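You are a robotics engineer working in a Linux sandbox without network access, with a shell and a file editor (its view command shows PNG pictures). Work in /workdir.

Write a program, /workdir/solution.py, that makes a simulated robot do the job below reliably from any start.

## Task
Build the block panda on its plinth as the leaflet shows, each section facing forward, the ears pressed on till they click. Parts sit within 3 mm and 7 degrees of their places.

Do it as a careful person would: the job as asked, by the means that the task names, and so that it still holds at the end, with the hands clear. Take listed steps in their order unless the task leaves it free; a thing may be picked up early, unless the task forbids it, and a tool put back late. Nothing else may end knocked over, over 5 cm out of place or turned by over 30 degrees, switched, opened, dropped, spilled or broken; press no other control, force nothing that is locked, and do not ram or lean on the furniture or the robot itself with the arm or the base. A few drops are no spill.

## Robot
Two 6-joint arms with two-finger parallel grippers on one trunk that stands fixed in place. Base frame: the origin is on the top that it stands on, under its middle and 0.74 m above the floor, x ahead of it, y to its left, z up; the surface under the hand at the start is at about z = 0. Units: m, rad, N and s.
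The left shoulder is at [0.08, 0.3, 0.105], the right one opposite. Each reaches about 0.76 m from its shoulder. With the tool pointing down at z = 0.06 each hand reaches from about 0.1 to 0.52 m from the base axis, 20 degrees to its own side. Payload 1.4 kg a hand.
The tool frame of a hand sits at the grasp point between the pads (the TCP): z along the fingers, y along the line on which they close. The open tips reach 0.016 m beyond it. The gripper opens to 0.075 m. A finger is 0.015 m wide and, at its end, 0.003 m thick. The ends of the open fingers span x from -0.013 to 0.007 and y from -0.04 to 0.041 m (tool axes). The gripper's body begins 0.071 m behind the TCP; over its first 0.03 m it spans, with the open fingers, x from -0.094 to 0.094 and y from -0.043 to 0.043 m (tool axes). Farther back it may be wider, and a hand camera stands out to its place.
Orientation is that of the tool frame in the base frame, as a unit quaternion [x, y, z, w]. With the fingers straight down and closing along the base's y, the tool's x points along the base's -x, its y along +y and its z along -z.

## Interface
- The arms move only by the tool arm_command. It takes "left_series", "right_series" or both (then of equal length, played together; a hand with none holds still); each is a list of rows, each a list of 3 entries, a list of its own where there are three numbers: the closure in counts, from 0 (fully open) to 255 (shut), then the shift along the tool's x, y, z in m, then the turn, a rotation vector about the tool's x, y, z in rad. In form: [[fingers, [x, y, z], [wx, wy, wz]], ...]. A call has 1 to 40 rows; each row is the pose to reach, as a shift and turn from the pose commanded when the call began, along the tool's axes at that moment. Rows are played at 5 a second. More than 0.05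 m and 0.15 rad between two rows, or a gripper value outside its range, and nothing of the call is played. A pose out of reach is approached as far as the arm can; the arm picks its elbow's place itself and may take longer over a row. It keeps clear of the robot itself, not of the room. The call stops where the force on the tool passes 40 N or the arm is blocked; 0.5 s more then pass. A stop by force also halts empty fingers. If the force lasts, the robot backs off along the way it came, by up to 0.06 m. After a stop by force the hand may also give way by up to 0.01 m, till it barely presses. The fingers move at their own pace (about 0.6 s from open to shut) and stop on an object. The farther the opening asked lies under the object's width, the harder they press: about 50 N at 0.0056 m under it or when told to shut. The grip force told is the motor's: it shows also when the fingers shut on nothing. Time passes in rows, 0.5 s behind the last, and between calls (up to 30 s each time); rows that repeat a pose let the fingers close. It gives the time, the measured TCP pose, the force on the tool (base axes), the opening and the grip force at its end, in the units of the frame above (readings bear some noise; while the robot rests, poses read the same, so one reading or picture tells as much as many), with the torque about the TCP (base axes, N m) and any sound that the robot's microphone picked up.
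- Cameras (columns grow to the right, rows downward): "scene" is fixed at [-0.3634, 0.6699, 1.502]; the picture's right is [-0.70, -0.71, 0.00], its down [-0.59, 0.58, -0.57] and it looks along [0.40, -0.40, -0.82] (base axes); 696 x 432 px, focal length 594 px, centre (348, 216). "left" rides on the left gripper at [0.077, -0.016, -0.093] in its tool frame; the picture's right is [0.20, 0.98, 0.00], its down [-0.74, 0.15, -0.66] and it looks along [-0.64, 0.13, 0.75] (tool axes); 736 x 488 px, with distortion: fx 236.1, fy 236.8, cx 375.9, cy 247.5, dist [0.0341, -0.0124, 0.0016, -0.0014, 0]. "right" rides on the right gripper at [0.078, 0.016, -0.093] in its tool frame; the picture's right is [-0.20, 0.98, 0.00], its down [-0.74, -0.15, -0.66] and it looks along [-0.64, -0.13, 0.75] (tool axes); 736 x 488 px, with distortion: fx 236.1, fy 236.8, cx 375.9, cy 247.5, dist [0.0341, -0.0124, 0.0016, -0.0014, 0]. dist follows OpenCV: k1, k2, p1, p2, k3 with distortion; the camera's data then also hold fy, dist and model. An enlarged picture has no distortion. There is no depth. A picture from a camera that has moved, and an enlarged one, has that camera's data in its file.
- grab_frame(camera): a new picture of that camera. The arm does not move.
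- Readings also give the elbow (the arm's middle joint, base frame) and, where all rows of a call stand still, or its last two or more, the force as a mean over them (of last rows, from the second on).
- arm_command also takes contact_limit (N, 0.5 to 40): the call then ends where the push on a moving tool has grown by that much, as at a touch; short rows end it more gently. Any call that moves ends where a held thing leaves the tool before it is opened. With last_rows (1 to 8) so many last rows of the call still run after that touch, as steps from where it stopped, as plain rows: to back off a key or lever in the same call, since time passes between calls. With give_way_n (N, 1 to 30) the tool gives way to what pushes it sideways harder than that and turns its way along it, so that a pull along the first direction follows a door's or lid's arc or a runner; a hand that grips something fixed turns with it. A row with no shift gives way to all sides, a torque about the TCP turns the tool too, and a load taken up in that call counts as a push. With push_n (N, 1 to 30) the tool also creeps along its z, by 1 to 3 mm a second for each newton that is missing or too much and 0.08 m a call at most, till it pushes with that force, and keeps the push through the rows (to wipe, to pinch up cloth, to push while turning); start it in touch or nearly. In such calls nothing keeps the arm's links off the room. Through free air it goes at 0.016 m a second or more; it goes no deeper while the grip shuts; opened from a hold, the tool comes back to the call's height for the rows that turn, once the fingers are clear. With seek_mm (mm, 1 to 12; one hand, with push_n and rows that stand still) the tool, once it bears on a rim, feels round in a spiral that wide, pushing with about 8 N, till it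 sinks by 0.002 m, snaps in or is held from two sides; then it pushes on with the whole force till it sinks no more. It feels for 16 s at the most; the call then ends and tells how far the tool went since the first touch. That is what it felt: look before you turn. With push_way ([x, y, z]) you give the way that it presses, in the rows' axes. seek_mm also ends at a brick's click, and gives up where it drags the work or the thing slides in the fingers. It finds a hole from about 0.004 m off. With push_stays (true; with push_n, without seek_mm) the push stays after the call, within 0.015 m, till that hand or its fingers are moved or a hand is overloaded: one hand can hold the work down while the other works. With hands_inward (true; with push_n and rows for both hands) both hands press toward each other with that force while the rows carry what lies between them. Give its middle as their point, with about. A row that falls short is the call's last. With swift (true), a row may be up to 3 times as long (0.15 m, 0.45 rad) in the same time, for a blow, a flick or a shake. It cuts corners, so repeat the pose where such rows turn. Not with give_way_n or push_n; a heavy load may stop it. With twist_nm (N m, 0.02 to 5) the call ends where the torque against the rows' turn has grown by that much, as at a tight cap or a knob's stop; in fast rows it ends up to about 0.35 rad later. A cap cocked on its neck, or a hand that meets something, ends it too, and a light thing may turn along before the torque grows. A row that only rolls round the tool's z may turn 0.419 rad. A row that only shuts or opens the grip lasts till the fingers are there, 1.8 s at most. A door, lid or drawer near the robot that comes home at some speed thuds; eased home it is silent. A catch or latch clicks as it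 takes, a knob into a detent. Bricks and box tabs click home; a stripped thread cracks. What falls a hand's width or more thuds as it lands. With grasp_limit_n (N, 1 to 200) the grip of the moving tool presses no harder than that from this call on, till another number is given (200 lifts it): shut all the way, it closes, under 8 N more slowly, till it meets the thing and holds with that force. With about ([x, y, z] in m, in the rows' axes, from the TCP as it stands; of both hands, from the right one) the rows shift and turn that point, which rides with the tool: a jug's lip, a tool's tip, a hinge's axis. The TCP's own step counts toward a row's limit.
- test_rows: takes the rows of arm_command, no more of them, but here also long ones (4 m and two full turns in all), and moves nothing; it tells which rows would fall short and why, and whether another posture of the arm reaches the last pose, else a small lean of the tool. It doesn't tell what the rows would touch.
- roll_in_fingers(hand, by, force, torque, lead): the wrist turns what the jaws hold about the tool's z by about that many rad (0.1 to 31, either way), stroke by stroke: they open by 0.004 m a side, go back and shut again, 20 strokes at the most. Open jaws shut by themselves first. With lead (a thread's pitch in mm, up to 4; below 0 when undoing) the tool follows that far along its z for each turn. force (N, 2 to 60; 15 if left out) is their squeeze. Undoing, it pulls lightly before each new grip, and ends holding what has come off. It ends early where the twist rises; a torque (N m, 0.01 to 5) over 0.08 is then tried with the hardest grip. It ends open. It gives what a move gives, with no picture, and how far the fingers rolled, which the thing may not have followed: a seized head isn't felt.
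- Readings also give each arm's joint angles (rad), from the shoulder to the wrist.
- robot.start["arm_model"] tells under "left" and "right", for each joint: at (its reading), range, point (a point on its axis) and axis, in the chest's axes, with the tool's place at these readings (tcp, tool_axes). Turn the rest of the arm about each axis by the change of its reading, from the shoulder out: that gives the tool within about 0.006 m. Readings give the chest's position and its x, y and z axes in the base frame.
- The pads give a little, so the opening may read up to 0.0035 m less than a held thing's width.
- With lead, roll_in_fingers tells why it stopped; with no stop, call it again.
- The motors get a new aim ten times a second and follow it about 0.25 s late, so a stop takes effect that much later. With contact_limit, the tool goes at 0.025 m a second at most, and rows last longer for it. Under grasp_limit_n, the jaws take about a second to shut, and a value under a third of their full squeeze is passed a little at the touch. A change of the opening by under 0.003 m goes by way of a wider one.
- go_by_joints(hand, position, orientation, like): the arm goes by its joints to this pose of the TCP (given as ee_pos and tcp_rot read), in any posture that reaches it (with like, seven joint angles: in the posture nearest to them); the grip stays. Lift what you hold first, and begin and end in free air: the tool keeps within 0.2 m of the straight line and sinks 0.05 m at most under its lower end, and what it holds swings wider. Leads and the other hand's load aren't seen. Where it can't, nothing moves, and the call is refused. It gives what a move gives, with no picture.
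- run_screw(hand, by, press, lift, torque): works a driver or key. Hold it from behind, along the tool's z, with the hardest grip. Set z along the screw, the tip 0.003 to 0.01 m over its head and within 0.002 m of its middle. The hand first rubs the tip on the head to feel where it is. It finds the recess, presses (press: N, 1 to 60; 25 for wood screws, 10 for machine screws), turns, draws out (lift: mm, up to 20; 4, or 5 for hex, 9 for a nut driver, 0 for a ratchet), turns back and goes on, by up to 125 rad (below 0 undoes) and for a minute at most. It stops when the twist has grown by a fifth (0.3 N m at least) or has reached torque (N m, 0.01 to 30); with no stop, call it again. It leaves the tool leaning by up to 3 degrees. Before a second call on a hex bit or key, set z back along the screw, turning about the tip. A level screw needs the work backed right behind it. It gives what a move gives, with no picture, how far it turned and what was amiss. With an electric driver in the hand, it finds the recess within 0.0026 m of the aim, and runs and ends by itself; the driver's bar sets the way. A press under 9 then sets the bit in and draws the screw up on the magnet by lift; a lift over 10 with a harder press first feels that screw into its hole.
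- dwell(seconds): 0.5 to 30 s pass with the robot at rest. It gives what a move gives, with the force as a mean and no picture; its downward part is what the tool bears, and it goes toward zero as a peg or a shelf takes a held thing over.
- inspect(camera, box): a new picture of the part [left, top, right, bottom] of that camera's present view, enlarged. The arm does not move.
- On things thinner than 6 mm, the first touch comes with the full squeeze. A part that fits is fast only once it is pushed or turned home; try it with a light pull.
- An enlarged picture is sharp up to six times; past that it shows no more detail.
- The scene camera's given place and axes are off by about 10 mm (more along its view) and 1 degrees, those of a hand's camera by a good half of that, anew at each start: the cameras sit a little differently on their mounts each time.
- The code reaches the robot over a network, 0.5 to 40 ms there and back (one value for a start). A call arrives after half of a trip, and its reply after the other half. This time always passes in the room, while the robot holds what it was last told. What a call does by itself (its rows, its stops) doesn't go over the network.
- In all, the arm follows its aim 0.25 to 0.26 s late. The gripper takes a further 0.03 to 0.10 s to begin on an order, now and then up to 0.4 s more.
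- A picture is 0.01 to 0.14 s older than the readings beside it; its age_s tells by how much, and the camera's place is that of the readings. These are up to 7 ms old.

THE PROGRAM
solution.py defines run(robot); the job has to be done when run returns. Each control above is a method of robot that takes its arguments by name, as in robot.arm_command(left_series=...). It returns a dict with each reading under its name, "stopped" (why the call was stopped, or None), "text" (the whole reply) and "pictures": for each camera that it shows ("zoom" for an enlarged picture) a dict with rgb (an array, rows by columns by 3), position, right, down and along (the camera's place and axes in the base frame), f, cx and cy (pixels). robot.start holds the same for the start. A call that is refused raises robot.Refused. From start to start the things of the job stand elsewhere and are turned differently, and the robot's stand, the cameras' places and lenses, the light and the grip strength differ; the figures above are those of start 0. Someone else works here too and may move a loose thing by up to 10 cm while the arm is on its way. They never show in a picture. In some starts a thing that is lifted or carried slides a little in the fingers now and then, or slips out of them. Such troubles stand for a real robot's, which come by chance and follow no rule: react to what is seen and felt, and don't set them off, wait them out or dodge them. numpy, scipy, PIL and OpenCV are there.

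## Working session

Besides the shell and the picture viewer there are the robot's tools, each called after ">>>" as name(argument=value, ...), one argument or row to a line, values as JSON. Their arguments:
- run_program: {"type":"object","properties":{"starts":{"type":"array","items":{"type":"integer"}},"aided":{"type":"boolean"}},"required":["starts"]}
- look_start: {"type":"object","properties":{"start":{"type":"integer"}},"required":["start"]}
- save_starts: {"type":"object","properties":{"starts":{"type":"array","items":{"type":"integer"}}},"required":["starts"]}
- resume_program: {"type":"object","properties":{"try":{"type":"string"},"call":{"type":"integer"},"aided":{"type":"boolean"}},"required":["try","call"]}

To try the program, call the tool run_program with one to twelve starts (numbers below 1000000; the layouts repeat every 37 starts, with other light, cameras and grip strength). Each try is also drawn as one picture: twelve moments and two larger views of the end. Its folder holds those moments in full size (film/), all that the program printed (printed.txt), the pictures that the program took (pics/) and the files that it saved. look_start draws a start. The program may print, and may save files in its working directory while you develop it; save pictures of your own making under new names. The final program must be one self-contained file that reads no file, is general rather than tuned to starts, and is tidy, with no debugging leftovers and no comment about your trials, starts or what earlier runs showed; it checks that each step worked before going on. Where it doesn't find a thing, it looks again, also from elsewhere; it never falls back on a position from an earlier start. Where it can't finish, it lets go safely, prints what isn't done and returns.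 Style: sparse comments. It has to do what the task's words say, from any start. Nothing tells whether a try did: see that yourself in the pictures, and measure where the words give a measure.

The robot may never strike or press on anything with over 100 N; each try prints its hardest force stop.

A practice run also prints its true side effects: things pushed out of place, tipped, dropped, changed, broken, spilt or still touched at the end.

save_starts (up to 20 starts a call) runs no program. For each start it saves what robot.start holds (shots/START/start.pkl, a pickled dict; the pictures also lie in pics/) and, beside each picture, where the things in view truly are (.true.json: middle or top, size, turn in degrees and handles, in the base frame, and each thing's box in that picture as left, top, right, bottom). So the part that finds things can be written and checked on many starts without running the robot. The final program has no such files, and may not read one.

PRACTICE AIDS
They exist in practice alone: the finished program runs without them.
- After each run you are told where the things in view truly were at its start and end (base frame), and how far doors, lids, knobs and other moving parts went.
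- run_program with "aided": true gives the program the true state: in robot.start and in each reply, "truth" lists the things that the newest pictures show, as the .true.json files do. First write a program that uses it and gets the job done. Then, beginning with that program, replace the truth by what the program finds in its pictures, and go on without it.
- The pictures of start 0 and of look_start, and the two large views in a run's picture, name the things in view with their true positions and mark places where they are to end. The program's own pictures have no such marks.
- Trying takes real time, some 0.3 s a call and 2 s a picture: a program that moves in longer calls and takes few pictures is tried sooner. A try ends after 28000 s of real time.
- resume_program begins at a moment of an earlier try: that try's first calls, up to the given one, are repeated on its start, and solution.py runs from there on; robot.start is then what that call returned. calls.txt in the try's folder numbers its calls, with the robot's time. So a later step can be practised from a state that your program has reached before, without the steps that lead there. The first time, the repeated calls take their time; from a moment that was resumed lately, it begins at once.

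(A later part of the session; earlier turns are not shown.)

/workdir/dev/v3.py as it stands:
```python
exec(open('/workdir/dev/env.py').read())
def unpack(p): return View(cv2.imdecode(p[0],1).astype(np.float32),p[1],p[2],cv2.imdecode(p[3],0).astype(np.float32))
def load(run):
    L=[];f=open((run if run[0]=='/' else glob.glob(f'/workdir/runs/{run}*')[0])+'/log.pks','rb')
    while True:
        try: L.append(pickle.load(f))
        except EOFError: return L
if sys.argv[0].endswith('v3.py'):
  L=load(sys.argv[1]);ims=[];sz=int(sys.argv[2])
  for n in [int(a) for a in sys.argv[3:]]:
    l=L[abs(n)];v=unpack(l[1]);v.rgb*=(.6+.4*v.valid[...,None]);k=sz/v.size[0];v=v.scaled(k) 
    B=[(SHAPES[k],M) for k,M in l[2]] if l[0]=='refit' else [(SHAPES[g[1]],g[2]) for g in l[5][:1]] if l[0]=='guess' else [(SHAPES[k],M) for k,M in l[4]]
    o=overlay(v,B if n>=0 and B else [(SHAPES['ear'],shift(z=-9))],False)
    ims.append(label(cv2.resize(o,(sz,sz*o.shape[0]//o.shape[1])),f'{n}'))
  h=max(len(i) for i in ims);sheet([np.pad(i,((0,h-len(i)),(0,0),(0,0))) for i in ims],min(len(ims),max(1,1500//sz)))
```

```bash
cd /workdir; cat > dev/t.sh <<'EOF'
#!/bin/bash
# t.sh RUN_startS from to
sed -n "$2,$3p" /workdir/runs/$1/detail.txt | sed "s/{'contact_limit': /c/; s/stopped in row//; s/  */ /g; s/: the force on the tool changed.*//; s/right hand out of reach, approached as far as the arm can/OOR/; s/left hand out of reach, approached as far as the arm can/OOR/" | cut -c1-${4:-170}
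EOF
chmod +x dev/t.sh; grep -n "ADMIT\|FORGET\|TROUBLE\|PLAN" runs/021_start3/detail.txt | sed -n 1,32p | cut -c1-100; dev/t.sh 021_start6 406 425 330
```

```text
59:ADMIT shoulder [0.371 0.532 0.023] 584 
62:ADMIT leg [0.377 0.344 0.018] 1170 
65:ADMIT arm [0.334 0.417 0.036] 7542 
67:ADMIT snout [0.265 0.657 0.013] 6162 
70:ADMIT ear [0.293 0.458 0.024] 1179 
74:ADMIT hip [0.119 0.443 0.011] 4511 
80:ADMIT belly [0.363 0.066 0.022] 3419 
82:ADMIT scarf [0.213 0.147 0.019] 4830 
84:ADMIT eyes [ 0.404 -0.108  0.021] 9759 
87:ADMIT foot [0.142 0.295 0.017] 258 
89:ADMIT head [ 0.333 -0.113  0.019] 4996 
92:ADMIT foot [ 0.342 -0.01   0.021] 531 
95:ADMIT ear [0.137 0.206 0.012] 960 
98:ADMIT arm [ 0.373 -0.215  0.027] 5618 
109:ADMIT leg [0.081 0.016 0.014] 1792 
114:ADMIT foot [0.143 0.3   0.012] 899 
120:ADMIT foot [ 0.343 -0.009  0.024] 984 
126:ADMIT shoulder [0.372 0.524 0.021] 11519 
132:ADMIT foot [0.142 0.299 0.013] 1377 
136:PLAN 2.2s ('hip', 'left', True, 0, 40, 'tilt', 18, 18)
166:PLAN 0.1s ('belly', 'left', True, 0, 48, 'tilt', 18, 18)
198:PLAN 0.3s ('arm', 'left', True, 0, 32, 'tilt', 6, 6)
229:PLAN 1.5s ('arm', 'right', False, 0, 24, 'tilt', 18, 18)
234:FORGET eyes [ 0.4073 -0.1043  0.0211]
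236:TROUBLE a part has been moved
243:FORGET head [ 0.335  -0.1118  0.018 ]
259:PLAN 1.2s ('arm', 'right', False, 0, 32, 'tilt', 17, 18)
275:TROUBLE something is in the way of the arm
283:TROUBLE something is in the way of the arm
302:ADMIT head [ 0.336 -0.113  0.022] 6127 
304:ADMIT eyes [ 0.408 -0.106  0.024] 11618 
306:PLAN 0.2s ('arm', 'left', True, 0, 32, 'tilt', -1, -1)
 refit 178 7.2s shoulder [1.04 0.97 0.35] [-2.6 1.5 -0.8 -0.1 0.1 -0.4]
 see 9.9s shoulder [-0. -0.3 0.5 -0. -0. -0.6] own [-1.4 0.6 0. 0.3]
STATE call 251 built 10 t 442 290
PLAN 0.1s ('scarf', 'right', True, 0, 40, 'tilt', 48, 48)
 play l 22 err [-2. 0.5 4.4 0.2 0.2 -0.1] F [1. 1. 1.] gap 49.6 
travel 6.4s left [0.31 0.59 0.26] [-2. 0.5 4.4 0.2 0.2 -0.1]
 play r 25 err [10.4 -1.6 1.7 -0.9 -2.9 -0.1] F [-6. 3. -3.] gap 49.3 
travel 10.3s right [ 0.59 -0.3 0.06] [10.4 -1.6 1.7 -0.9 -2.9 -0.1]
 guess 180 2.2s [ 0.41 -0.19] [('eyes', -40823, [0.18, 0.91, 0.16]), ('eyes', -40861, [0.19, 0.93, 0.16])]
 guess 181 3.4s tipped [ 0.41 -0.19] [('head', -40349, [0.17, 0.99, 0.21]), ('head', -40382, [0.17, 0.99, 0.2])]
 guess 182 2.4s tipped [ 0.41 -0.19] [('snout', -41092, [0.11, 0.85, 0.13]), ('head', -41237, [0.17, 0.97, 0.11])]
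 guess 183 0.0s [ 0.44 -0.01] []
 guess 184 0.0s tipped [ 0.44 -0.01] []
 guess 185 0.0s tipped [ 0.44 -0.01] []
 guess 186 0.9s [ 0.37 -0.03] [('ear', -19645, [0.0, 0.0, 1.0]), ('ear', -19645, [0.0, 0.0, 1.0])]
 refit 187 0.5s scarf [1.03 1. 0.41] [1.4 2.9 3.3 0. 0.2 0.6]
 play r 2 c20} err [15.1 -4.3 -1.3 -0.5 -3.7 -0.1] F [-2. 2. -5.] gap 49.3 
TROUBLE the right hand was stopped
 play r 17 err [ 129.6 -275. -92.8 24.5 16.2 -31.4] F [ 4. 0. -0.] gap 75.0 {'OOR': 'row 2 (row 2: joint 4 at its end (1 is at the shoulder); short by 0.009 m and 0.0 rad)'}
travel 0.9s right [ 0.58 -0.3 0.08] [ 129.6 -275. -92.8 24.5 16.2 -31.4]
```

```bash
cd /workdir; dev/t.sh 021_start3 229 259 150; sed -n 262,268p runs/021_start6/calls.txt | cut -c1-420;  python - <<'EOF'
import sys;sys.argv=['x']
exec(open('/workdir/dev/v3.py').read())
L=load('021_start3');print([(i,l[0]) for i,l in enumerate(L) if 120<i<138])
EOF
```

```text
PLAN 1.5s ('arm', 'right', False, 0, 24, 'tilt', 18, 18)
 play l 15 err [-2.6 -0.6 0.3 -0.5 -0. 0.2] F [-2. -2. -2.] gap 42.6 
travel 3.9s left [0.31 0.58 0.26] [-2.6 -0.6 0.3 -0.5 -0. 0.2]
 play r 16 err [ 0.2 -0.4 -0.2 -0. -0.1 -0. ] F [-4. -3. -1.] gap 32.7 
travel 8.4s right [ 0.37 -0.21 0.08] [ 0.2 -0.4 -0.2 -0. -0.1 -0. ]
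FORGET eyes [ 0.4073 -0.1043 0.0211]
 refit 124 0.2s arm [1.05 0.98 0.46] [ 0.4 -0.2 -0.6 0.3 1. -0.3]
TROUBLE a part has been moved
 play r 13 err [ 0.1 -0.2 -0.9 -0. 0. -0.4] F [ 0. -0. -2.] gap 74.9 
travel 4.1s right [ 0.37 -0.14 0.16] [ 0.1 -0.2 -0.9 -0. 0. -0.4]
 play r 15 err [ 0.5 1.1 1.8 0.2 -0.1 0.7] F [-6. -4. -3.] gap 74.9 
travel 2.7s right [ 0.41 -0.14 0.15] [ 0.5 1.1 1.8 0.2 -0.1 0.7]
 play r 7 err [ 2.5 0.5 -1.3 -0.5 0.5 -0.5] F [2. 4. 2.] gap 74.9 
travel 1.8s right [ 0.26 -0.07 0.15] [ 2.5 0.5 -1.3 -0.5 0.5 -0.5]
FORGET head [ 0.335 -0.1118 0.018 ]
 play r 5 err [-0.2 0.8 0.2 0.2 -0.6 0.1] F [-3. -3. -3.] gap 74.9 
travel 1.8s right [ 0.37 -0.09 0.18] [-0.2 0.8 0.2 0.2 -0.6 0.1]
 play r 6 err [-0.5 -2.7 -0. 0. 0. 0.1] F [3. 2. 2.] gap 74.9 
travel 1.5s right [ 0.23 -0.11 0.17] [-0.5 -2.7 -0. 0. 0. 0.1]
 play r 9 err [-1.7 1.2 0.2 -0.3 0.3 -0.3] F [2. 3. 2.] gap 74.9 
travel 2.0s right [ 0.28 -0.14 0.16] [-1.7 1.2 0.2 -0.3 0.3 -0.3]
 play r 6 err [-1.7 0.2 1.3 0.2 0. 0.3] F [-1. -0. 0.] gap 74.9 
travel 1.8s right [ 0.43 -0.11 0.16] [-1.7 0.2 1.3 0.2 0. 0.3]
 play r 8 err [ 0.6 2.4 -1.4 0.2 -0.3 0.1] F [3. 2. 2.] gap 74.9 
travel 1.8s right [ 0.39 -0.19 0.17] [ 0.6 2.4 -1.4 0.2 -0.3 0.1]
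 play r 9 err [ 2.5 -0.4 2.3 0.3 -0.2 -0.2] F [-2. -3. -2.] gap 74.9 
travel 2.1s right [ 0.31 -0.06 0.14] [ 2.5 -0.4 2.3 0.3 -0.2 -0.2]
 play r 10 err [-1.1 -0.4 -0.8 -0.3 0.2 0.1] F [-2. 1. -1.] gap 74.9 
travel 2.4s right [ 0.26 -0.2 0.17] [-1.1 -0.4 -0.8 -0.3 0.2 0.1]
STATE call 165 built 4 t 261 292
PLAN 1.2s ('arm', 'right', False, 0, 32, 'tilt', 17, 18)
262 473.1 s grab_frame
263 473.6 s inspect
264 473.9 s inspect
265 474.3 s inspect
266 474.6 s inspect
267 478.8 s arm_command
268 482.1 s arm_command
[(121, 'refit'), (122, 'refit'), (123, 'frame'), (124, 'refit'), (125, 'frame'), (126, 'frame'), (127, 'frame'), (128, 'frame'), (129, 'frame'), (130, 'frame'), (131, 'frame'), (132, 'frame'), (133, 'frame'), (134, 'frame'), (135, 'frame'), (136, 'refit'), (137, 'refit')]
```

```bash
cd /workdir; ls; wc -l src/*.py; cat solution.py; ls dev; ls runs | tail -20
```

```text
dev
m.png
pics
runs
shots
solution.py
src
start0
   106 src/a_base.py
   165 src/b_parts.py
    61 src/c_arm.py
   407 src/d_vision.py
   235 src/e_room.py
   339 src/f_plan.py
   199 src/g_arm.py
   459 src/h_sight.py
   414 src/i_job.py
  2385 total
LAST=15;RESUME=None;exec(open('/workdir/dev/env.py').read());exec(open('/workdir/dev/x3.py').read())
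__pycache__
c1.py
c2.py
c3.py
c4.py
c5.py
cam14.pkl
cam15.pkl
cam16.pkl
cam3.pkl
cam5.pkl
cam6.pkl
env.py
f1.py
fake.py
gmm.py
k1.py
k2.py
k3.py
k4.py
kin.py
labels.py
launch.py
lay.py
lib.py
model.txt
o1.txt
o2.txt
px.npy
show.py
sub.py
t.sh
t1.py
t10.py
t11.py
t12.py
t13.py
t14.py
t15.py
t16.py
t2.py
t3.py
t4.py
t5.py
t6.py
t7.py
t8.py
t9.py
top.py
v1.py
v2.py
v3.py
v4.py
v5.py
x1.py
x2.py
x3.py
x4.py
016_start0
016_start1
017_start11
017_start2
017_start8
017_start9
018_start11
019_start0
019_start11
020_start13
020_start5
020_start8
020_start9
021_start10
021_start14
021_start15
021_start17
021_start3
021_start6
fake
```

```bash
cd /workdir; cat src/a_base.py src/b_parts.py src/c_arm.py
```

```text
"""Builds the block panda on its plinth, guided by the two hand cameras."""
import collections
import contextlib
import functools
import itertools

import cv2
import numpy as np
from scipy.sparse.csgraph import dijkstra
from scipy.spatial.transform import Rotation

MM = 1e-3
DEG = np.pi / 180
UP = np.array([0., 0, 1])


# ---------------------------------------------------------------- geometry

def rot(v):
    return cv2.Rodrigues(np.asarray(v, float))[0]


def rotvec(R):
    return Rotation.from_matrix(R[:3, :3]).as_rotvec()


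def frame(p=(0, 0, 0), R=np.eye(3)):
    M = np.eye(4)
    M[:3, :3], M[:3, 3] = R, p
    return M


def shift(x=0., y=0., z=0.):
    return frame((x, y, z))


def turn(axis, angle):
    c, s = np.cos(angle), np.sin(angle)
    i, j = (axis + 1) % 3, (axis + 2) % 3
    M = np.eye(4)
    M[i, i], M[i, j], M[j, i], M[j, j] = c, -s, s, c
    return M


def inv(M):
    return frame(-M[:3, :3].T @ M[:3, 3], M[:3, :3].T)


def apply(M, P):
    """Points moved by one pose, or by each of an array of poses."""
    if M.ndim > 2:
        return P @ M[..., :3, :3].swapaxes(-1, -2) + M[..., None, :3, 3]
    return np.asarray(P) @ M[:3, :3].T + M[:3, 3]


def nudge(M, d):
    """M shifted by d[:3] and turned about its own origin by d[3:], in the outer axes."""
    U, _, V = np.linalg.svd(rot(d[3:]) @ M[:3, :3])
    return frame(M[:3, 3] + d[:3], U @ V)


def offset(A, B):
    """The nudge that takes A to B."""
    return np.r_[B[:3, 3] - A[:3, 3], rotvec(B[:3, :3] @ A[:3, :3].T)]


def norm(v, axis=-1):
    return np.linalg.norm(v, axis=axis)


def unit(v):
    return np.asarray(v, float) / norm(v)


def about(point, v):
    """The turn by a rotation vector about a point."""
    return frame(point) @ frame(R=rot(v)) @ frame(-point)


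def swing(a, b):
    """The rotation vector that takes the unit vector a to b."""
    axis = np.cross(a, b)
    return axis * np.arctan2(norm(axis), np.dot(a, b)) / max(norm(axis), 1e-9)


def nearest_axis(M, way):
    """That one of the six axis directions of M which lies closest to the way."""
    return max([*M[:3, :3].T, *-M[:3, :3].T], key=lambda axis: axis @ way)


def heading(M):
    return np.arctan2(M[1, 0] - M[0, 1], M[0, 0] + M[1, 1])


def corners(lo, hi):
    return np.array(list(itertools.product(*zip(lo, hi))), float)


def spaced(a, b, step):
    return np.linspace(a, b, int(np.ceil(np.max(abs(np.subtract(b, a))) / step - 1e-6)) + 1)


def skin(lo, hi, step):
    """Points all over the outside of a box."""
    P = np.array(list(itertools.product(*[spaced(a, b, step) for a, b in zip(lo, hi)])))
    return P[(np.isclose(P, lo) | np.isclose(P, hi)).any(1)]
# ---------------------------------------------------------------- the kit
# A part's frame: origin under the middle of its main block, -y to its front, z up.

CELL = np.array([8, 8, 6]) * MM
PEG_HEIGHT = 9 * MM
PEG_BOX = np.array([[-3, -3, 0], [3, 3, 9]]) * MM
PLINTH_SIZE, FELT = np.array([189.4, 149.3, 16]) * MM, 4.2 * MM
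WHITE, BLACK, RED, YELLOW, GREY, BROWN, MAT, WOOD, OTHER = range(9)
PAINT = {'w': WHITE, 'k': BLACK, 'r': RED, 'y': YELLOW}
RIB = 1 * MM  # how far the ribs stand out, and half their width
SEAM = np.array([.25, -.1]) * MM  # how far a brick's underside and top are from those of its cell


class Shape:
    """Quads for drawing, and boxes for keeping clear."""

    def __init__(self):
        self.faces, self.boxes, self.pegs = [], [], []

    def add(self, quad, colour, kind, anchor, fine=None):
        self.faces.append((quad, colour, kind, anchor, fine))

    def add_knob(self, x, y, z, rings, colour, fine=None):
        a = np.arange(13) * np.pi / 6
        loops = [np.c_[x + r * np.cos(a), y + r * np.sin(a), np.full(13, z + h)] for r, h in rings]
        at = (x, y, z + CELL[2] / 2)
        for level, (lo, hi) in enumerate(zip(loops, loops[1:])):
            for i in range(12):
                self.add([lo[i], lo[i + 1], hi[i + 1], hi[i]], colour, 18 + level * 4 + i // 3, at, fine)
        top = loops[-1]
        for i in range(5):
            self.add([top[i], top[i + 1], top[10 - i], top[11 - i]], colour, 26, at, fine)

    def add_peg(self, x, y, z):
        self.pegs.append([x * MM, y * MM, z])
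        self.add_knob(x * MM, y * MM, z, [(3.5 * MM, 0), (3.5 * MM, 6.4 * MM), (2 * MM, PEG_HEIGHT)], GREY)

    def finish(self):
        self.detail = []
        for fine in (False, True):
            quads, colour, kind, anchor, _ = map(np.array, zip(*[f for f in self.faces if f[4] in (None, fine)]))
            normal = np.cross(quads[:, 2] - quads[:, 0], quads[:, 3] - quads[:, 1])
            groups, group = np.unique(colour * 32 + kind, return_inverse=True)
            self.detail.append(dict(quads=quads, normal=normal / norm(normal)[:, None], anchor=anchor,
                                    group=group, colour=groups // 32, kind=groups % 32))
        self.boxes, self.pegs = np.array(self.boxes), np.array(self.pegs).reshape(-1, 3)
        self.lo, self.hi = self.boxes[:, 0].min(0), self.boxes[:, 1].max(0)
        self.hull = np.array([*self.boxes, *[p + PEG_BOX for p in self.pegs]])
        self.corners = np.concatenate([corners(*box) for box in self.hull])
        self.middle = (self.lo + self.hi) / 2
        self.radius = norm(self.hi - self.lo) / 2
        return self


def upright_quad(a, b, z0, z1):
    return [[*a, z0], [*b, z0], [*b, z1], [*a, z1]]


def brick_shape(blocks, pegs=(), studs_from=None):
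    """Blocks are (paint, x0, x1, y0, y1, z0, z1) in cells; a later one paints over an earlier one."""
    shape, cells = Shape(), {}
    for paint, *span in blocks:
        lo, hi = np.array(span[::2], float), np.array(span[1::2], float)
        new = list(itertools.product(*[np.arange(a + .5, b) for a, b in zip(lo, hi)]))
        if any(c not in cells for c in new):
            shape.boxes.append([lo * CELL, hi * CELL])
        cells.update(dict.fromkeys(new, PAINT[paint]))
    height = max(c[2] for c in cells) + .5
    for (i, j, k), colour in cells.items():
        x, y, z = np.array([i, j, k]) * CELL
        z0, z1 = z + np.array([-.5, .5]) * CELL[2] + SEAM * [(i, j, k - 1) not in cells, 1]
        ring = np.array([[-4, -4], [4, -4], [4, 4], [-4, 4]]) * MM + [x, y]
        if (i, j, k + 1) not in cells:
            shape.add(np.c_[ring, [z1] * 4], colour, 0, (x, y, z))
            if k + .5 < height or studs_from:
                shape.add_knob(x, y, z1, [(2.4 * MM, 0), (2.4 * MM, 1.5 * MM)], colour, True)
        if (i, j, k - 1) not in cells:
            shape.add(np.c_[ring[::-1], [z0] * 4], colour, 1, (x, y, z))
        for side, (di, dj) in enumerate([(0, -1), (1, 0), (0, 1), (-1, 0)]):
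            def bare(n):
                return cells.get((i, j, n)) == colour and (i + di, j + dj, n) not in cells
            if not bare(k) or bare(k - 1):
                continue
            run = next(n for n in itertools.count(1) if not bare(k + n))
            top = z1 + (run - 1) * CELL[2]
            a, out, along = ring[side], np.array([di, dj]), np.array([-dj, di])
            shape.add(upright_quad(a, a + along * CELL[0], z0, top), colour, 2 + side, (x, y, z), False)
            line = [(0, 0)]
            for c in (2 * MM, 6 * MM):
                line += [(c - RIB, 0), (c - RIB, RIB), (c + RIB, RIB), (c + RIB, 0)]
            line = [a + along * u + out * v for u, v in line + [(CELL[0], 0)]]
            for n, (p, q) in enumerate(zip(line, line[1:])):
                at = (x + di * CELL[0], y + dj * CELL[1], z)
                shape.add(upright_quad(p, q, z0, top), colour, 2 + side + 4 * (n % 4), at, True)
            for tooth in (line[1:5], line[5:9]):
                shape.add(np.c_[tooth, [top] * 4], colour, 0, at, True)
                shape.add(np.c_[tooth[::-1], [z0] * 4], colour, 1, at, True)
    for x, y in pegs:
        shape.add_peg(x, y, height * CELL[2])
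    return shape.finish()


def plinth_shape(pegs):
    shape = Shape()
    w, d, h = PLINTH_SIZE / [2, 2, 1]
    ring = np.array([[-w, -d], [w, -d], [w, d], [-w, d]])
    shape.boxes.append([[-w, -d, -h], [w, d, 0]])
    shape.add(np.c_[ring, [0] * 4], BROWN, 0, (9, 9, 0))
    for side in range(4):
        a, b = ring[side - 1], ring[side]
        shape.add(upright_quad(a, b, FELT - h, 0), BROWN, 2 + side, (9, 9, 0))
        shape.add(upright_quad(a * .99, b * .99, -h, FELT - h), BLACK, 2 + side, (99, 99, 0))
    for x, y in pegs:
        shape.add_peg(x, y, 0)
    return shape.finish()


def slab(paint, w, d, z0, z1):
    """A layer of w by d cells without its four corner cells."""
    return [(paint, -w / 2, w / 2, 1 - d / 2, d / 2 - 1, z0, z1), (paint, 1 - w / 2, w / 2 - 1, -d / 2, d / 2, z0, z1)]


def mirrored(*blocks):
    return [b for c, x0, x1, *rest in blocks for b in ((c, x0, x1, *rest), (c, -x1, -x0, *rest))]


PEG_PAIR = [(-20, 0), (20, 0)]
SHAPES = {
    'plinth': plinth_shape([(-20, 36), (20, 36), (-55, 40), (55, 40), (-55, 16), (55, 16),
                            (-27.2, -7), (-19.2, -23), (19.2, -7), (27.2, -23)]),
    'hip': brick_shape(slab('w', 10, 5, 0, 4), PEG_PAIR),
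    'belly': brick_shape(slab('w', 10, 5, 0, 5) + [('w', -3, 3, -3.5, -2.5, 0, 4), ('y', -1, 1, -3.5, -2.5, 2, 4)],
                         PEG_PAIR),
    'arm': brick_shape([('k', -1.5, 1.5, -1, 3, 0, 9), ('k', -1.5, 1.5, -3, -1, 0, 3)]
                       + mirrored(('w', .5, 1.5, -3, -2, 0, 1))),
    'leg': brick_shape([('k', -2, 2, -3.5, 3.5, 0, 3)], [(-4, -16), (4, -16)]),
    'foot': brick_shape([('k', -2, 2, -1.5, 1.5, 0, 4), ('w', -1, 1, -1.5, -.5, 1, 3)], studs_from=True),
    'shoulder': brick_shape(slab('k', 16, 5, 0, 2) + slab('k', 14, 5, 2, 3) + slab('k', 12, 5, 3, 4), PEG_PAIR),
    'scarf': brick_shape(slab('r', 10, 5, 0, 3) + [('r', 1, 3, -3.5, -2.5, 0, 3)], PEG_PAIR),
    'snout': brick_shape(slab('w', 10, 6, 0, 1) + slab('w', 12, 6, 1, 4) + [
        ('w', -2, 2, -4, -3, 0, 4), ('k', -1, 1, -4, -3, 3, 4), ('r', -1, 1, -4, -3, 1, 2)], [(-28, -4), (28, -4)]),
    'eyes': brick_shape(slab('w', 12, 6, 0, 4) + mirrored(
        ('k', 1, 3, -3, -2, 1, 4), ('k', 2, 4, -3, -2, 0, 3), ('w', 2, 3, -3, -2, 2, 3)), [(-20, -12), (20, -12)]),
    'head': brick_shape(slab('w', 12, 6, 0, 3) + [('y', -1, 1, -3, -2, 2, 3)],
                        [(-36, 4), (-28, 4), (28, 4), (36, 4)]),
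    'ear': brick_shape([('k', -2, 2, -1.5, 1.5, 0, 3), ('k', -1, 1, -1.5, 1.5, 3, 4)], studs_from=True),
}

Step = collections.namedtuple('Step', 'kind place base aside')


def step(kind, x, y, z, base, aside=(0, 0)):
    return Step(kind, shift(x * MM, y * MM, z * MM), base, np.array([*aside, 0]) * MM)


# The leaflet: the place on the plinth's top, the step that it rests on, and the side from which it comes.
STEPS = [step('plinth', 0, 0, 0, None), step('hip', 0, 36, 0, 0), step('belly', 0, 36, 24, 1),
         step('arm', -55, 28, 0, 0, (-10, 0)), step('arm', 55, 28, 0, 0, (10, 0)),
         step('leg', -23.2, -23, 0, 0, (0, -10)), step('leg', 23.2, -23, 0, 0, (0, -10)),
         step('foot', -23.2, -39, 18, 5), step('foot', 23.2, -39, 18, 6),
         step('shoulder', 0, 36, 54, 2), step('scarf', 0, 36, 78, 9), step('snout', 0, 32, 96, 10),
         step('eyes', 0, 32, 120, 11), step('head', 0, 32, 144, 12),
         step('ear', -32, 36, 162, 13), step('ear', 32, 36, 162, 13)]
HALF_TURN = turn(2, np.pi)
SYMMETRIC = ('hip', 'shoulder', 'ear')
# ---------------------------------------------------------------- the arms

HANDS = ('left', 'right')
SIDE = {'left': 1, 'right': -1}
DOWN = np.diag([-1., 1, -1, 1])
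JOINT_LOW = np.array([-2.583, -1.536, .035, -1.536, .035, -2.059])
JOINT_HIGH = np.array([3.019, 2.059, 3.054, 1.536, 3.107, 2.059])
UPPER_ARM, FOREARM, WRIST, TOOL, CRANK = .264, (.245, .06), .0735, .1668, .044


def links(hand, q):
    """The frames of the six links, then that of the tool."""
    s = SIDE[hand]
    steps = [shift(.06, .3 * s) @ turn(2, -s * q[0]), shift(.02, 0, .105) @ turn(1, q[1]),
             shift(z=UPPER_ARM) @ turn(1, q[2] - np.pi / 2), shift(FOREARM[0], 0, FOREARM[1]) @ turn(1, q[3] - np.pi / 2),
             shift(z=-WRIST) @ turn(0, s * (q[4] - np.pi / 2)), turn(2, s * q[5]), shift(-CRANK, 0, -TOOL) @ DOWN]
    return list(itertools.accumulate(steps, np.matmul))


def joints_for(hand, M):
    """Joint angles for one tool pose or an array of them; NaN where it is too far."""
    s = SIDE[hand]
    x, z = M[..., :3, 0], M[..., :3, 2]
    w = M[..., :3, 3] - CRANK * x - TOOL * z - [.06, .3 * s, 0]
    pan = np.arctan2(w[..., 1], w[..., 0])
    c, n = np.cos(pan), np.sin(pan)
    (zr, zs), (xr, xs) = [(v[..., 0] * c + v[..., 1] * n, v[..., 1] * c - v[..., 0] * n) for v in (z, x)]
    pitch, yaw = np.arctan2(-zr, -z[..., 2]), np.arcsin(np.clip(zs, -1, 1))
    u = np.hypot(w[..., 0], w[..., 1]) + WRIST * np.sin(pitch) - .02
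    v = w[..., 2] + WRIST * np.cos(pitch) - .105
    d = np.hypot(u, v)
    cos = (UPPER_ARM ** 2 + d * d - norm(FOREARM) ** 2) / (2 * UPPER_ARM * d)
    lean = np.arctan2(u, v) - np.arccos(np.where(d < UPPER_ARM + norm(FOREARM), np.clip(cos, -1, 1), np.nan))
    dip = np.arctan2(FOREARM[1], FOREARM[0]) - np.arctan2(v - UPPER_ARM * np.cos(lean), u - UPPER_ARM * np.sin(lean))
    ahead, up = xr * np.cos(pitch) - x[..., 2] * np.sin(pitch), xr * np.sin(pitch) + x[..., 2] * np.cos(pitch)
    roll = np.arctan2(-xs * np.cos(yaw) - up * np.sin(yaw), -ahead)
    return np.stack([-s * pan, lean, dip - lean + np.pi / 2, pitch - dip + np.pi / 2, np.pi / 2 + s * yaw, s * roll], -1)


# A finger in cross sections: z, x from, x to, thickness.
FINGER = np.array([[16, -5.5, 5, 1.7], [14, -8, 6, 2.2], [-12, -32, 6, 6.5], [-32, -51, 6, 15],
                   [-45, -68, 6, 20.5], [-56, -94, 6, 25], [-72, -94, 6, 25]]) * MM
WIDEST = 75 * MM


def finger_shape(side):
    shape = Shape()
    rings = np.array([[[b, 0, z], [b, side * t, z], [a, side * t, z], [a, 0, z]][::side] for z, a, b, t in FINGER])
    shape.add(rings[0], BLACK, 0, rings[0, 0])
    for level, (hi, lo) in enumerate(zip(rings, rings[1:])):
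        for i in range(4):
            shape.add([lo[i - 1], lo[i], hi[i], hi[i - 1]], BLACK, 2 + i, hi[0])
    shape.boxes.append([rings.min((0, 1)), rings.max((0, 1))])
    return shape.finish()


FINGERS = {side: finger_shape(side) for side in (1, -1)}


def fingers(gap):
    return [(FINGERS[side], shift(y=side * gap / 2)) for side in FINGERS]
```

```bash
cd /workdir; cat src/d_vision.py
```

```text
# ---------------------------------------------------------------- pictures

AROUND = np.array([unit(d) for d in itertools.product((-1, 0, 1), repeat=3) if any(d)])


class View:
    """A pinhole picture; pose takes camera axes to the base frame."""

    def __init__(self, rgb, K, pose, valid=None):
        self.rgb, self.K, self.pose = rgb, K, pose
        self.size = rgb.shape[1::-1]
        self.valid = np.ones(rgb.shape[:2], np.float32) if valid is None else valid

    def project(self, P):
        X = apply(inv(self.pose), P) @ self.K.T
        return X[..., :2] / np.maximum(X[..., 2:], 1e-3)

    def pixels(self):
        return np.moveaxis(np.indices(self.valid.shape)[::-1], 0, -1)

    def rays(self, uv):
        uv = np.asarray(uv, float)
        return np.concatenate([uv, np.ones_like(uv[..., :1])], -1) @ (self.pose[:3, :3] @ np.linalg.inv(self.K)).T

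    def on_level(self, uv, z):
        d, eye = self.rays(uv), self.pose[:3, 3]
        return eye + d * ((z - eye[2]) / np.minimum(d[..., 2:], -1e-3))

    def warped(self, R, K, size):
        H = K @ R.T @ self.pose[:3, :3] @ np.linalg.inv(self.K)
        rgb = self.rgb
        if K[0, 0] < .7 * self.K[0, 0]:
            rgb = cv2.GaussianBlur(rgb, (0, 0), .45 * self.K[0, 0] / K[0, 0])
        rgb = cv2.warpPerspective(rgb, H, size, flags=cv2.INTER_LINEAR, borderMode=cv2.BORDER_REPLICATE)
        return View(rgb, K, frame(self.pose[:3, 3], R), cv2.warpPerspective(self.valid, H, size))

    def facing(self, point, radius, pixel):
        """The picture as a camera aimed at the point would see it, with a pixel of that size there."""
        z = point - self.pose[:3, 3]
        f = norm(z) / pixel
        z = unit(z)
        x = unit(np.cross(self.pose[:3, 1], z))
        n = int(radius / pixel)
        return self.warped(np.c_[x, np.cross(z, x), z], np.array([[f, 0, n], [0, f, n], [0, 0, 1]]), (2 * n + 1,) * 2)

    def cover(self, S):
        """The pixels on which these solids show."""
        mask = np.zeros(self.valid.shape, np.uint8)
        for s in S:
            P = skin(-s[12:15], s[12:15], max(.03, s[12:15].max() / 6)) @ s[:9].reshape(3, 3).T + s[9:12]
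            P = (P[:, None] + s[15] * AROUND).reshape(-1, 3)
            P = P[(P - self.pose[:3, 3]) @ self.pose[:3, 2] > .015]
            if len(P):
                cv2.fillConvexPoly(mask, cv2.convexHull(np.clip(self.project(P), -9e3, 9e3).astype(np.int32)), 1)
        return mask > 0

    def scaled(self, k):
        K = np.array([[k, 0, (k - 1) / 2], [0, k, (k - 1) / 2], [0, 0, 1]]) @ self.K
        return self.warped(self.pose[:3, :3], K, tuple(int(n * k) for n in self.size))


class Drawing:
    """Bodies, given as (shape, pose), as the view would show them; face 0 is the background."""

    def __init__(self, view, bodies, fine, over=1):
        K = np.array([[over, 0, (over - 1) / 2], [0, over, (over - 1) / 2], [0, 0, 1]]) @ view.K
        size = np.array(view.size) * over
        self.face = np.zeros(size[::-1], np.int32)
        eye, to_camera = view.pose[:3, 3], inv(view.pose)
        planes, body, group, colour, kind = [[[0, 0, 1e-3]]], [[-1]], [[0]], [[OTHER]], [[0]]
        faces = groups = 1
        for b in far_to_near(bodies, eye):
            shape, pose = bodies[b]
            m, e, M = shape.detail[fine], apply(inv(pose), eye), to_camera @ pose
            reach = ((m['quads'][:, 0] - e) * m['normal']).sum(1)
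            front = np.flatnonzero(reach < -1e-5)
            X = apply(M, m['quads'][front]) @ K.T
            uv = np.clip(X[..., :2] / np.maximum(X[..., 2:], 1e-3), -2e4, 2e4)
            keep = (X[..., 2].min(1) > 4 * MM) & (uv.max(1) > 0).all(1) & (uv.min(1) < size).all(1)
            front, uv = front[keep], uv[keep]
            away = m['anchor'][front] - e
            order = np.lexsort((norm(m['quads'][front].mean(1)[:, :2] - e[:2]), np.round(abs(away[:, 2]), 6),
                                np.round(norm(away[:, :2]), 6)))[::-1]
            front = front[order]
            for n, quad in enumerate(np.round(uv[order] * 16).astype(np.int32), faces):
                cv2.fillConvexPoly(self.face, quad, n, cv2.LINE_8, 4)
            planes.append(m['normal'][front] @ M[:3, :3].T @ np.linalg.inv(view.K) / reach[front, None])
            body.append(np.full(len(front), b))
            group.append(m['group'][front] + groups)
            colour.append(m['colour'])
            kind.append(m['kind'])
            faces, groups = faces + len(front), groups + len(m['colour'])
        self.planes, self.body, self.group, self.colour, self.kind = map(
            np.concatenate, (planes, body, group, colour, kind))


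def far_to_near(bodies, eye):
    """An order of drawing, from the plane that parts each two bodies best."""
    n = len(bodies)
    hides = np.zeros((n, n), bool)
    if n > 1:
        points = np.array([apply(M, corners(s.lo, s.hi)) for s, M in bodies])
        aim = points.mean(1) - eye
        wide = np.array([s.radius + PEG_HEIGHT for s, _ in bodies]) / norm(aim)
        aim /= norm(aim)[:, None]
        near = np.arccos(np.clip(aim @ aim.T, -1, 1)) < wide[:, None] + wide
        for a, b in zip(*np.nonzero(np.triu(near, 1))):
            axes = np.c_[bodies[a][1][:3, :3], bodies[b][1][:3, :3]]
            axes = np.c_[axes, -axes]
            end, start = (points[a] @ axes).max(0), (points[b] @ axes).min(0)
            k = np.argmax(start - end)
            if eye @ axes[:, k] > (start[k] + end[k]) / 2:
                hides[b, a] = True
            else:
                hides[a, b] = True
    order, left = [], list(range(n))
    while left:
        order.append(min(left, key=lambda i: hides[i, left].sum()))
        left.remove(order[-1])
    return order


OPPONENT = np.array([[.33, .34, .33], [1., -1., 0.], [.35, .35, -.7]], np.float32)


def smooth(image, sigma):
    return cv2.GaussianBlur(image, (0, 0), sigma)


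def grown(mask, radius):
    disc = cv2.getStructuringElement(cv2.MORPH_ELLIPSE, (2 * int(round(radius)) + 1,) * 2)
    return cv2.dilate(mask.astype(np.uint8), disc) > 0


def local_colours(image, group, weight, count, tile):
    """For each tile and group of faces, the mean colour which that group has around the tile."""
    h, w = group.shape
    ny, nx = h // tile + 1, w // tile + 1
    index = ((np.arange(h) // tile)[:, None] * nx + np.arange(w) // tile) * count + group
    sums = np.stack([np.bincount(index.ravel(), (weight * c).ravel(), ny * nx * count)
                     for c in (*cv2.split(image), 1)], -1).astype(np.float32).reshape(ny, nx, count * 4)
    total = 0
    for sigma, share in ((.8, 1), (2.5, 3e-3), (30, 1e-5)):
        A, B = [np.exp(-.5 * ((np.arange(n)[:, None] - np.arange(n)) / sigma) ** 2).astype(np.float32) for n in (ny, nx)]
        total = total + share * (B @ (A @ sums.reshape(ny, -1)).reshape(sums.shape))
    total = total.reshape(-1, 4)
    return total[:, :3] / (total[:, 3:] + 1e-12), index - group


class Template:
    """The drawn edges of each moving set of bodies, coloured from the picture itself."""

    def __init__(self, view, bodies, sets, blur, fine, by_class=False):
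        over = 2
        d = Drawing(view, bodies, fine, over)
        face = d.face[::over, ::over]
        group = d.group[face]
        disc = cv2.getStructuringElement(cv2.MORPH_ELLIPSE, (2 * int(1.3 * blur + .5) + 1,) * 2)
        small = group.astype(np.uint16)
        edge = cv2.dilate(small, disc) != cv2.erode(small, disc)
        if by_class:
            image = classify(view.rgb) @ CLASS_FEATURES
            table = CLASS_FEATURES[d.colour]
            drawn = table[d.group][d.face]
        else:
            image = view.rgb.astype(np.float32) @ OPPONENT.T
            used, index = np.unique(d.group, return_inverse=True)
            weight = view.valid * np.where(edge, .03, 1).astype(np.float32)
            table, base = local_colours(image, index[face], weight, len(used), max(12, int(5 * blur)))
            drawn = table[np.repeat(np.repeat(base, over, 0), over, 1) + index[d.face]]
        drawn = smooth(cv2.resize(drawn, view.size, interpolation=cv2.INTER_AREA), np.hypot(blur, .7))
        self.image = smooth(image, blur)
        self.noise = smooth(((self.image - drawn) ** 2).sum(2), 2 * blur + 2)
        self.drawn, self.body = drawn, d.body[face]

        # An edge moves with the nearest surface beside it.
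        v, u = np.nonzero(edge & (smooth(view.valid, blur + 1) > .97))
        step = max(1, int(blur))
        keep = (u + 3 * v) % (step * step) == 0
        u, v = u[keep], v[keep]
        r = len(disc) // 2
        around = np.array([(0, 0)] + [(round(r * np.cos(a)), round(r * np.sin(a))) for a in np.arange(8) * np.pi / 4])
        uu, vv = np.clip(u + around[:, :1], 0, view.size[0] - 1), np.clip(v + around[:, 1:], 0, view.size[1] - 1)
        faces = face[vv, uu]
        plane = d.planes[faces]
        nearness = plane[..., 0] * uu + plane[..., 1] * vv + plane[..., 2]
        best = nearness.argmax(0), np.arange(len(u))
        owner = d.body[faces[best]]
        points = view.pose[:3, 3] + view.rays(np.c_[u, v]) / nearness[best][:, None]
        slope = np.stack([cv2.Sobel(drawn, cv2.CV_32F, 1 - k, k, scale=1 / 8)[v, u] for k in (0, 1)], -1)
        self.view, self.parts = view, []
        for members in sets:
            k = np.isin(owner, members)
            self.parts.append((points[k], drawn[v[k], u[k]], slope[k], self.noise[v[k], u[k]]))
        self.share = step * step / (4 * np.pi * (blur ** 2 + 2))
        self.floor = (.15 if by_class else 3.) ** 2

    def equations(self, n, motion, pivot):
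        """Normal equations for a further nudge of set n, which has made that motion since it was drawn."""
        points, drawn, slope, noise = self.parts[n]
        if len(points) < 10:
            return np.zeros((6, 6)), np.zeros(6)
        view, points = self.view, apply(motion, points)
        uv = view.project(points).astype(np.float32)
        error = sample(self.image, uv) - drawn
        weight = self.share / (self.floor + .7 * noise + .3 * (error ** 2).sum(1))
        depth = (points - view.pose[:3, 3]) @ view.pose[:3, 2]
        P = view.K @ view.pose[:3, :3].T
        J = (P[:2] - uv[:, :, None] * P[2]) / depth[:, None, None]
        J = slope @ np.concatenate([J, np.cross((points - pivot)[:, None], J)], 2)
        J, weight = J.reshape(-1, 6), np.repeat(weight, 3)
        return (J.T * weight) @ J, -(J.T * weight) @ error.ravel()


def sample(image, uv):
    n = len(uv)
    grid = np.resize(uv, (n // 512 + 1, 512, 2))
    return cv2.remap(image, grid, None, cv2.INTER_LINEAR, borderMode=cv2.BORDER_REPLICATE).reshape(-1, 3)[:n]


# Colour class, weight, then the means, spreads and correlations of (brightness, red over green, green over blue).
COLOUR_MODEL = np.array([
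    [WHITE, .27, 4.43, .025, .141, .33, .040, .031, .12, -.35, .02],
    [WHITE, .72, 5.25, .033, .082, .24, .020, .029, -.31, -.54, .38],
    [BLACK, .41, 3.03, -.260, .255, .36, .107, .088, .10, -.06, -.71],
    [BLACK, .14, 3.46, .106, .259, .40, .065, .085, -.15, -.30, .66],
    [BLACK, .45, 4.00, -.014, .072, .34, .033, .027, .38, -.11, -.12],
    [RED, .12, 3.60, 1.07, .325, .33, .268, .071, .02, -.29, -.16],
    [RED, .18, 4.50, .923, .118, .29, .235, .035, -.70, -.53, .60],
    [YELLOW, .10, 4.37, .303, 1.54, .38, .045, .514, -.62, -.40, .60],
    [GREY, .15, 4.55, .048, .070, .35, .043, .036, -.30, -.40, .63],
    [BROWN, .15, 3.81, .130, .418, .42, .135, .093, .08, -.40, .49],
    [BROWN, .85, 4.50, .296, .351, .22, .037, .062, .09, .12, .78],
    [MAT, .03, 3.91, -.249, .299, .24, .032, .029, .18, -.05, -.28],
    [MAT, 1.95, 4.50, -.291, .305, .25, .023, .020, -.20, .11, -.47],
    [WOOD, 1.95, 5.02, .129, .258, .23, .017, .026, -.20, -.29, .22],
    [WOOD, .05, 5.42, .051, .221, .14, .039, .038, -.50, -.04, .23],
    [OTHER, .3, 4.8, 0, .2, 1.2, .8, .8, 0, 0, 0]])
CLASS_FEATURES = np.array([[1, 0, 0], [0, 1, 0], [0, 0, 1], [.3, -.5, .5], [.6, .4, 0], [0, 0, -1],
                           [0, 0, 0], [0, 0, 0], [0, 0, 0]], np.float32)
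# Which classes a face of each colour may show as, what with glare and reflections.
LOOKS_LIKE = np.array([[1, .08, 0, 0, .8, 0, 0, 0, .1], [.2, 1, 0, 0, .8, .05, 0, 0, .1], [.05, .05, 1, 0, .05, .1, 0, 0, .5],
                       [.05, 0, 0, 1, .05, .2, 0, .1, .5], [1, .6, .1, 0, 1, .05, 0, 0, .1], [.05, .1, 0, 0, .1, 1, 0, .05, .1]],
                      np.float32)


def colour_features(rgb):
    r, g, b = cv2.split(np.log(rgb.astype(np.float32) + 8))
    return np.stack([(r + g + b) / 3, r - g, g - b], -1)


def quadratic_terms(x):
    return np.concatenate([x, x * x, x * np.roll(x, 1, -1), np.ones_like(x[..., :1])], -1)


def colour_weights():
    rows = []
    for _, weight, *mean, s0, s1, s2, r01, r02, r12 in COLOUR_MODEL:
        A = np.linalg.inv(np.outer([s0, s1, s2], [s0, s1, s2]) * [[1, r01, r02], [r01, 1, r12], [r02, r12, 1]])
        rows.append([*A @ mean, *-np.diag(A) / 2, -A[0, 2], -A[0, 1], -A[1, 2],
                     np.log(weight * np.linalg.det(A) ** .5) - mean @ A @ mean / 2])
    return np.float32(rows).T, np.eye(9, dtype=np.float32)[COLOUR_MODEL[:, 0].astype(int)]


COLOUR_WEIGHTS, COLOUR_CLASS = colour_weights()


def classify(rgb):
    """For each pixel, how likely each colour class is."""
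    x = quadratic_terms(colour_features(rgb).reshape(-1, 3))
    p = np.exp(np.maximum(x @ COLOUR_WEIGHTS, -40)) @ COLOUR_CLASS
    return (p / p.sum(1, keepdims=True)).reshape(*rgb.shape[:2], 9)


def colour_cast(rgb):
    """The gains that give the mat and the table top their usual hues."""
    x = colour_features(smooth(rgb, 1)).reshape(-1, 3)
    shifts = [np.zeros((1, 3))]
    for usual, within in (((4.5, -.291, .305), (.5, .09, .15)), ((5.05, .129, .258), (.4, .06, .1))):
        shifts.append((x - usual)[(abs(x - usual) < within).all(1)])
    _, red, blue = np.median(np.concatenate(shifts), 0)
    return np.exp([-red, 0, blue])


def spread(shift_mm, turn_deg):
    """The information matrix of a pose known to within these amounts."""
    return np.diag(1 / np.r_[np.broadcast_to(shift_mm, 3) * MM, np.broadcast_to(turn_deg, 3) * DEG] ** 2)


class Rigid:
    """Bodies that move as one, with a belief about their common pose."""

    def __init__(self, pose, bodies, belief):
        self.pose = self.expected = pose
        self.bodies, self.belief = bodies, belief
        self.seen = np.zeros((6, 6))

    def placed(self):
        return [(shape, self.pose @ M) for shape, M in self.bodies]


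def apart(A, B):
    d = offset(A, B)
    return norm(d[:3]) + .03 * norm(d[3:])


def align(view, rigids, fixed, stages):
    """Moves the rigids till their drawing fits the picture. A stage is (scale, blur, fine, by class, most rounds)."""
    ends = np.cumsum([len(r.bodies) for r in rigids])
    sets = [range(e - len(r.bodies), e) for r, e in zip(rigids, ends)]
    for scale, blur, fine, by_class, rounds in stages:
        scaled = view if scale == 1 else view.scaled(scale)
        for _ in range(rounds):
            drawn = [r.pose for r in rigids]
            template = Template(scaled, [b for r in rigids for b in r.placed()] + fixed, sets, blur, fine, by_class)
            for n, r in enumerate(rigids):
                for _ in range(6):
                    r.seen, pull = template.equations(n, r.pose @ inv(drawn[n]), r.pose[:3, 3])
                    step = np.linalg.solve(r.seen + r.belief, pull - r.belief @ offset(r.expected, r.pose))
                    r.pose = nudge(r.pose, step)
                    if norm(step[:3]) + .05 * norm(step[3:]) < .03 * MM:
                        break
            if all(apart(r.pose, pose) < .15 * MM * blur / scale for r, pose in zip(rigids, drawn)):
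                break


COARSE = [(.25, 2, False, True, 1), (.25, 1.5, False, False, 1)]
ROUGH = [(.25, 1, False, False, 3)]
MIDDLE = [(.5, 1.5, True, False, 2), (.5, 1, True, False, 3)]
FINE = [(1, 1.5, True, False, 2), (1, 1, True, False, 3)]


def gains(view, others=()):
    """For each pixel and paint, the evidence that it shows that paint rather than bare ground or one of the others."""
    p = classify(smooth(view.rgb, .6))
    paint = p @ LOOKS_LIKE.T
    ground = p[..., MAT] + p[..., WOOD]
    if others:
        d = Drawing(view, others, False)
        colour = d.colour[d.group[d.face]]
        for c in np.unique(colour[colour <= BROWN]):
            ground = np.where(grown(colour == c, 1), np.maximum(ground, paint[..., c] * .3), ground)
    return np.log((paint + .08) / (ground[..., None] + .08)) * view.valid[..., None]


def slide(view, gain, bodies, reach):
    """The best score of the drawn bodies within so many pixels of their place, and the shift that has it."""
    d = Drawing(view, bodies, False)
    colour = d.colour[d.group[d.face]]
    x, y, w, h = cv2.boundingRect((colour <= BROWN).astype(np.uint8))
    if not w:
        return -np.inf, np.zeros(2)
    score = 0
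    for c in np.unique(colour[colour <= BROWN]):
        field = cv2.copyMakeBorder(gain[..., c], *[reach] * 4, cv2.BORDER_CONSTANT)[y:y + h + 2 * reach, x:x + w + 2 * reach]
        score = score + cv2.matchTemplate(field, np.float32(colour[y:y + h, x:x + w] == c), cv2.TM_CCORR)
    u = np.arange(-reach, reach + 1)
    _, best, _, at = cv2.minMaxLoc(np.float32(score - .02 * np.hypot(u, u[:, None])))
    return best, np.array(at) - reach


Match = collections.namedtuple('Match', 'seen colour edges gain misfit')


def match(view, bodies, others=()):
    """How much of the bodies shows, how well their colours and edges agree with the picture, and two sums for comparing."""
    t = Template(view, [*bodies, *others], [], 1., True)
    alone, shown = Drawing(view, bodies, False), (t.body >= 0) & (t.body < len(bodies))
    inside = shown * view.valid
    paint = np.minimum(alone.colour[alone.group[alone.face]], BROWN)
    gain = np.take_along_axis(gains(view, others), paint[..., None], 2)[..., 0]

    def energy(image):
        return sum((cv2.Sobel(image, cv2.CV_32F, 1 - k, k, scale=1 / 8) ** 2).sum(2) for k in (0, 1))
    whole, left = (np.log1p(energy(image) / 2) * (smooth(view.valid, 2) > .97) for image in (t.image, t.image - t.drawn))
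    near = grown(shown, 4)
    return Match(inside.sum() / ((alone.face > 0).sum() + 1), ((gain > 0) * inside).sum() / (inside.sum() + 1),
                 1 - left[near].sum() / (whole[near].sum() + 1), (gain * inside).sum(), left.sum())


def level_starts(*reaches):
    return [np.r_[np.cos(a), np.sin(a), 0, 0, 0, 0] * reach for reach in reaches for a in np.arange(6) * np.pi / 3]


def refit(view, rigid, others, starts, good=.22):
    """Aligns the rigid in two ways and, unless they agree on a good fit, from further starts; tells how well it fits."""
    def fit_of(trial):
        return match(view.scaled(.5), trial.placed(), others)

    def cost(trial):
        way = offset(rigid.pose, trial.pose)
        return match(view, trial.placed(), others).misfit + 60 * np.sqrt(way @ rigid.belief @ way)

    fits, reached, still = [], [], np.zeros(6)
    for n, (d, stages) in enumerate([(still, []), (still, COARSE + ROUGH), *[(d, ROUGH) for d in starts]]):
        trial = Rigid(rigid.pose, rigid.bodies, rigid.belief)
        trial.pose = nudge(rigid.pose, d)
        align(view, [trial], others, stages + MIDDLE)
        if all(apart(trial.pose, pose) > 1 * MM for pose in reached):
            reached.append(trial.pose)
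            align(view, [trial], others, FINE)
            fits += [trial] * all(apart(trial.pose, other.pose) > 1.2 * MM for other in fits)
        if n == 1 and len(fits) == 1 and fit_of(fits[0]).edges > good:
            break
    best = min(fits, key=cost) if len(fits) > 1 else fits[0]
    rigid.pose, rigid.seen = best.pose, best.seen
    return fit_of(best)
```

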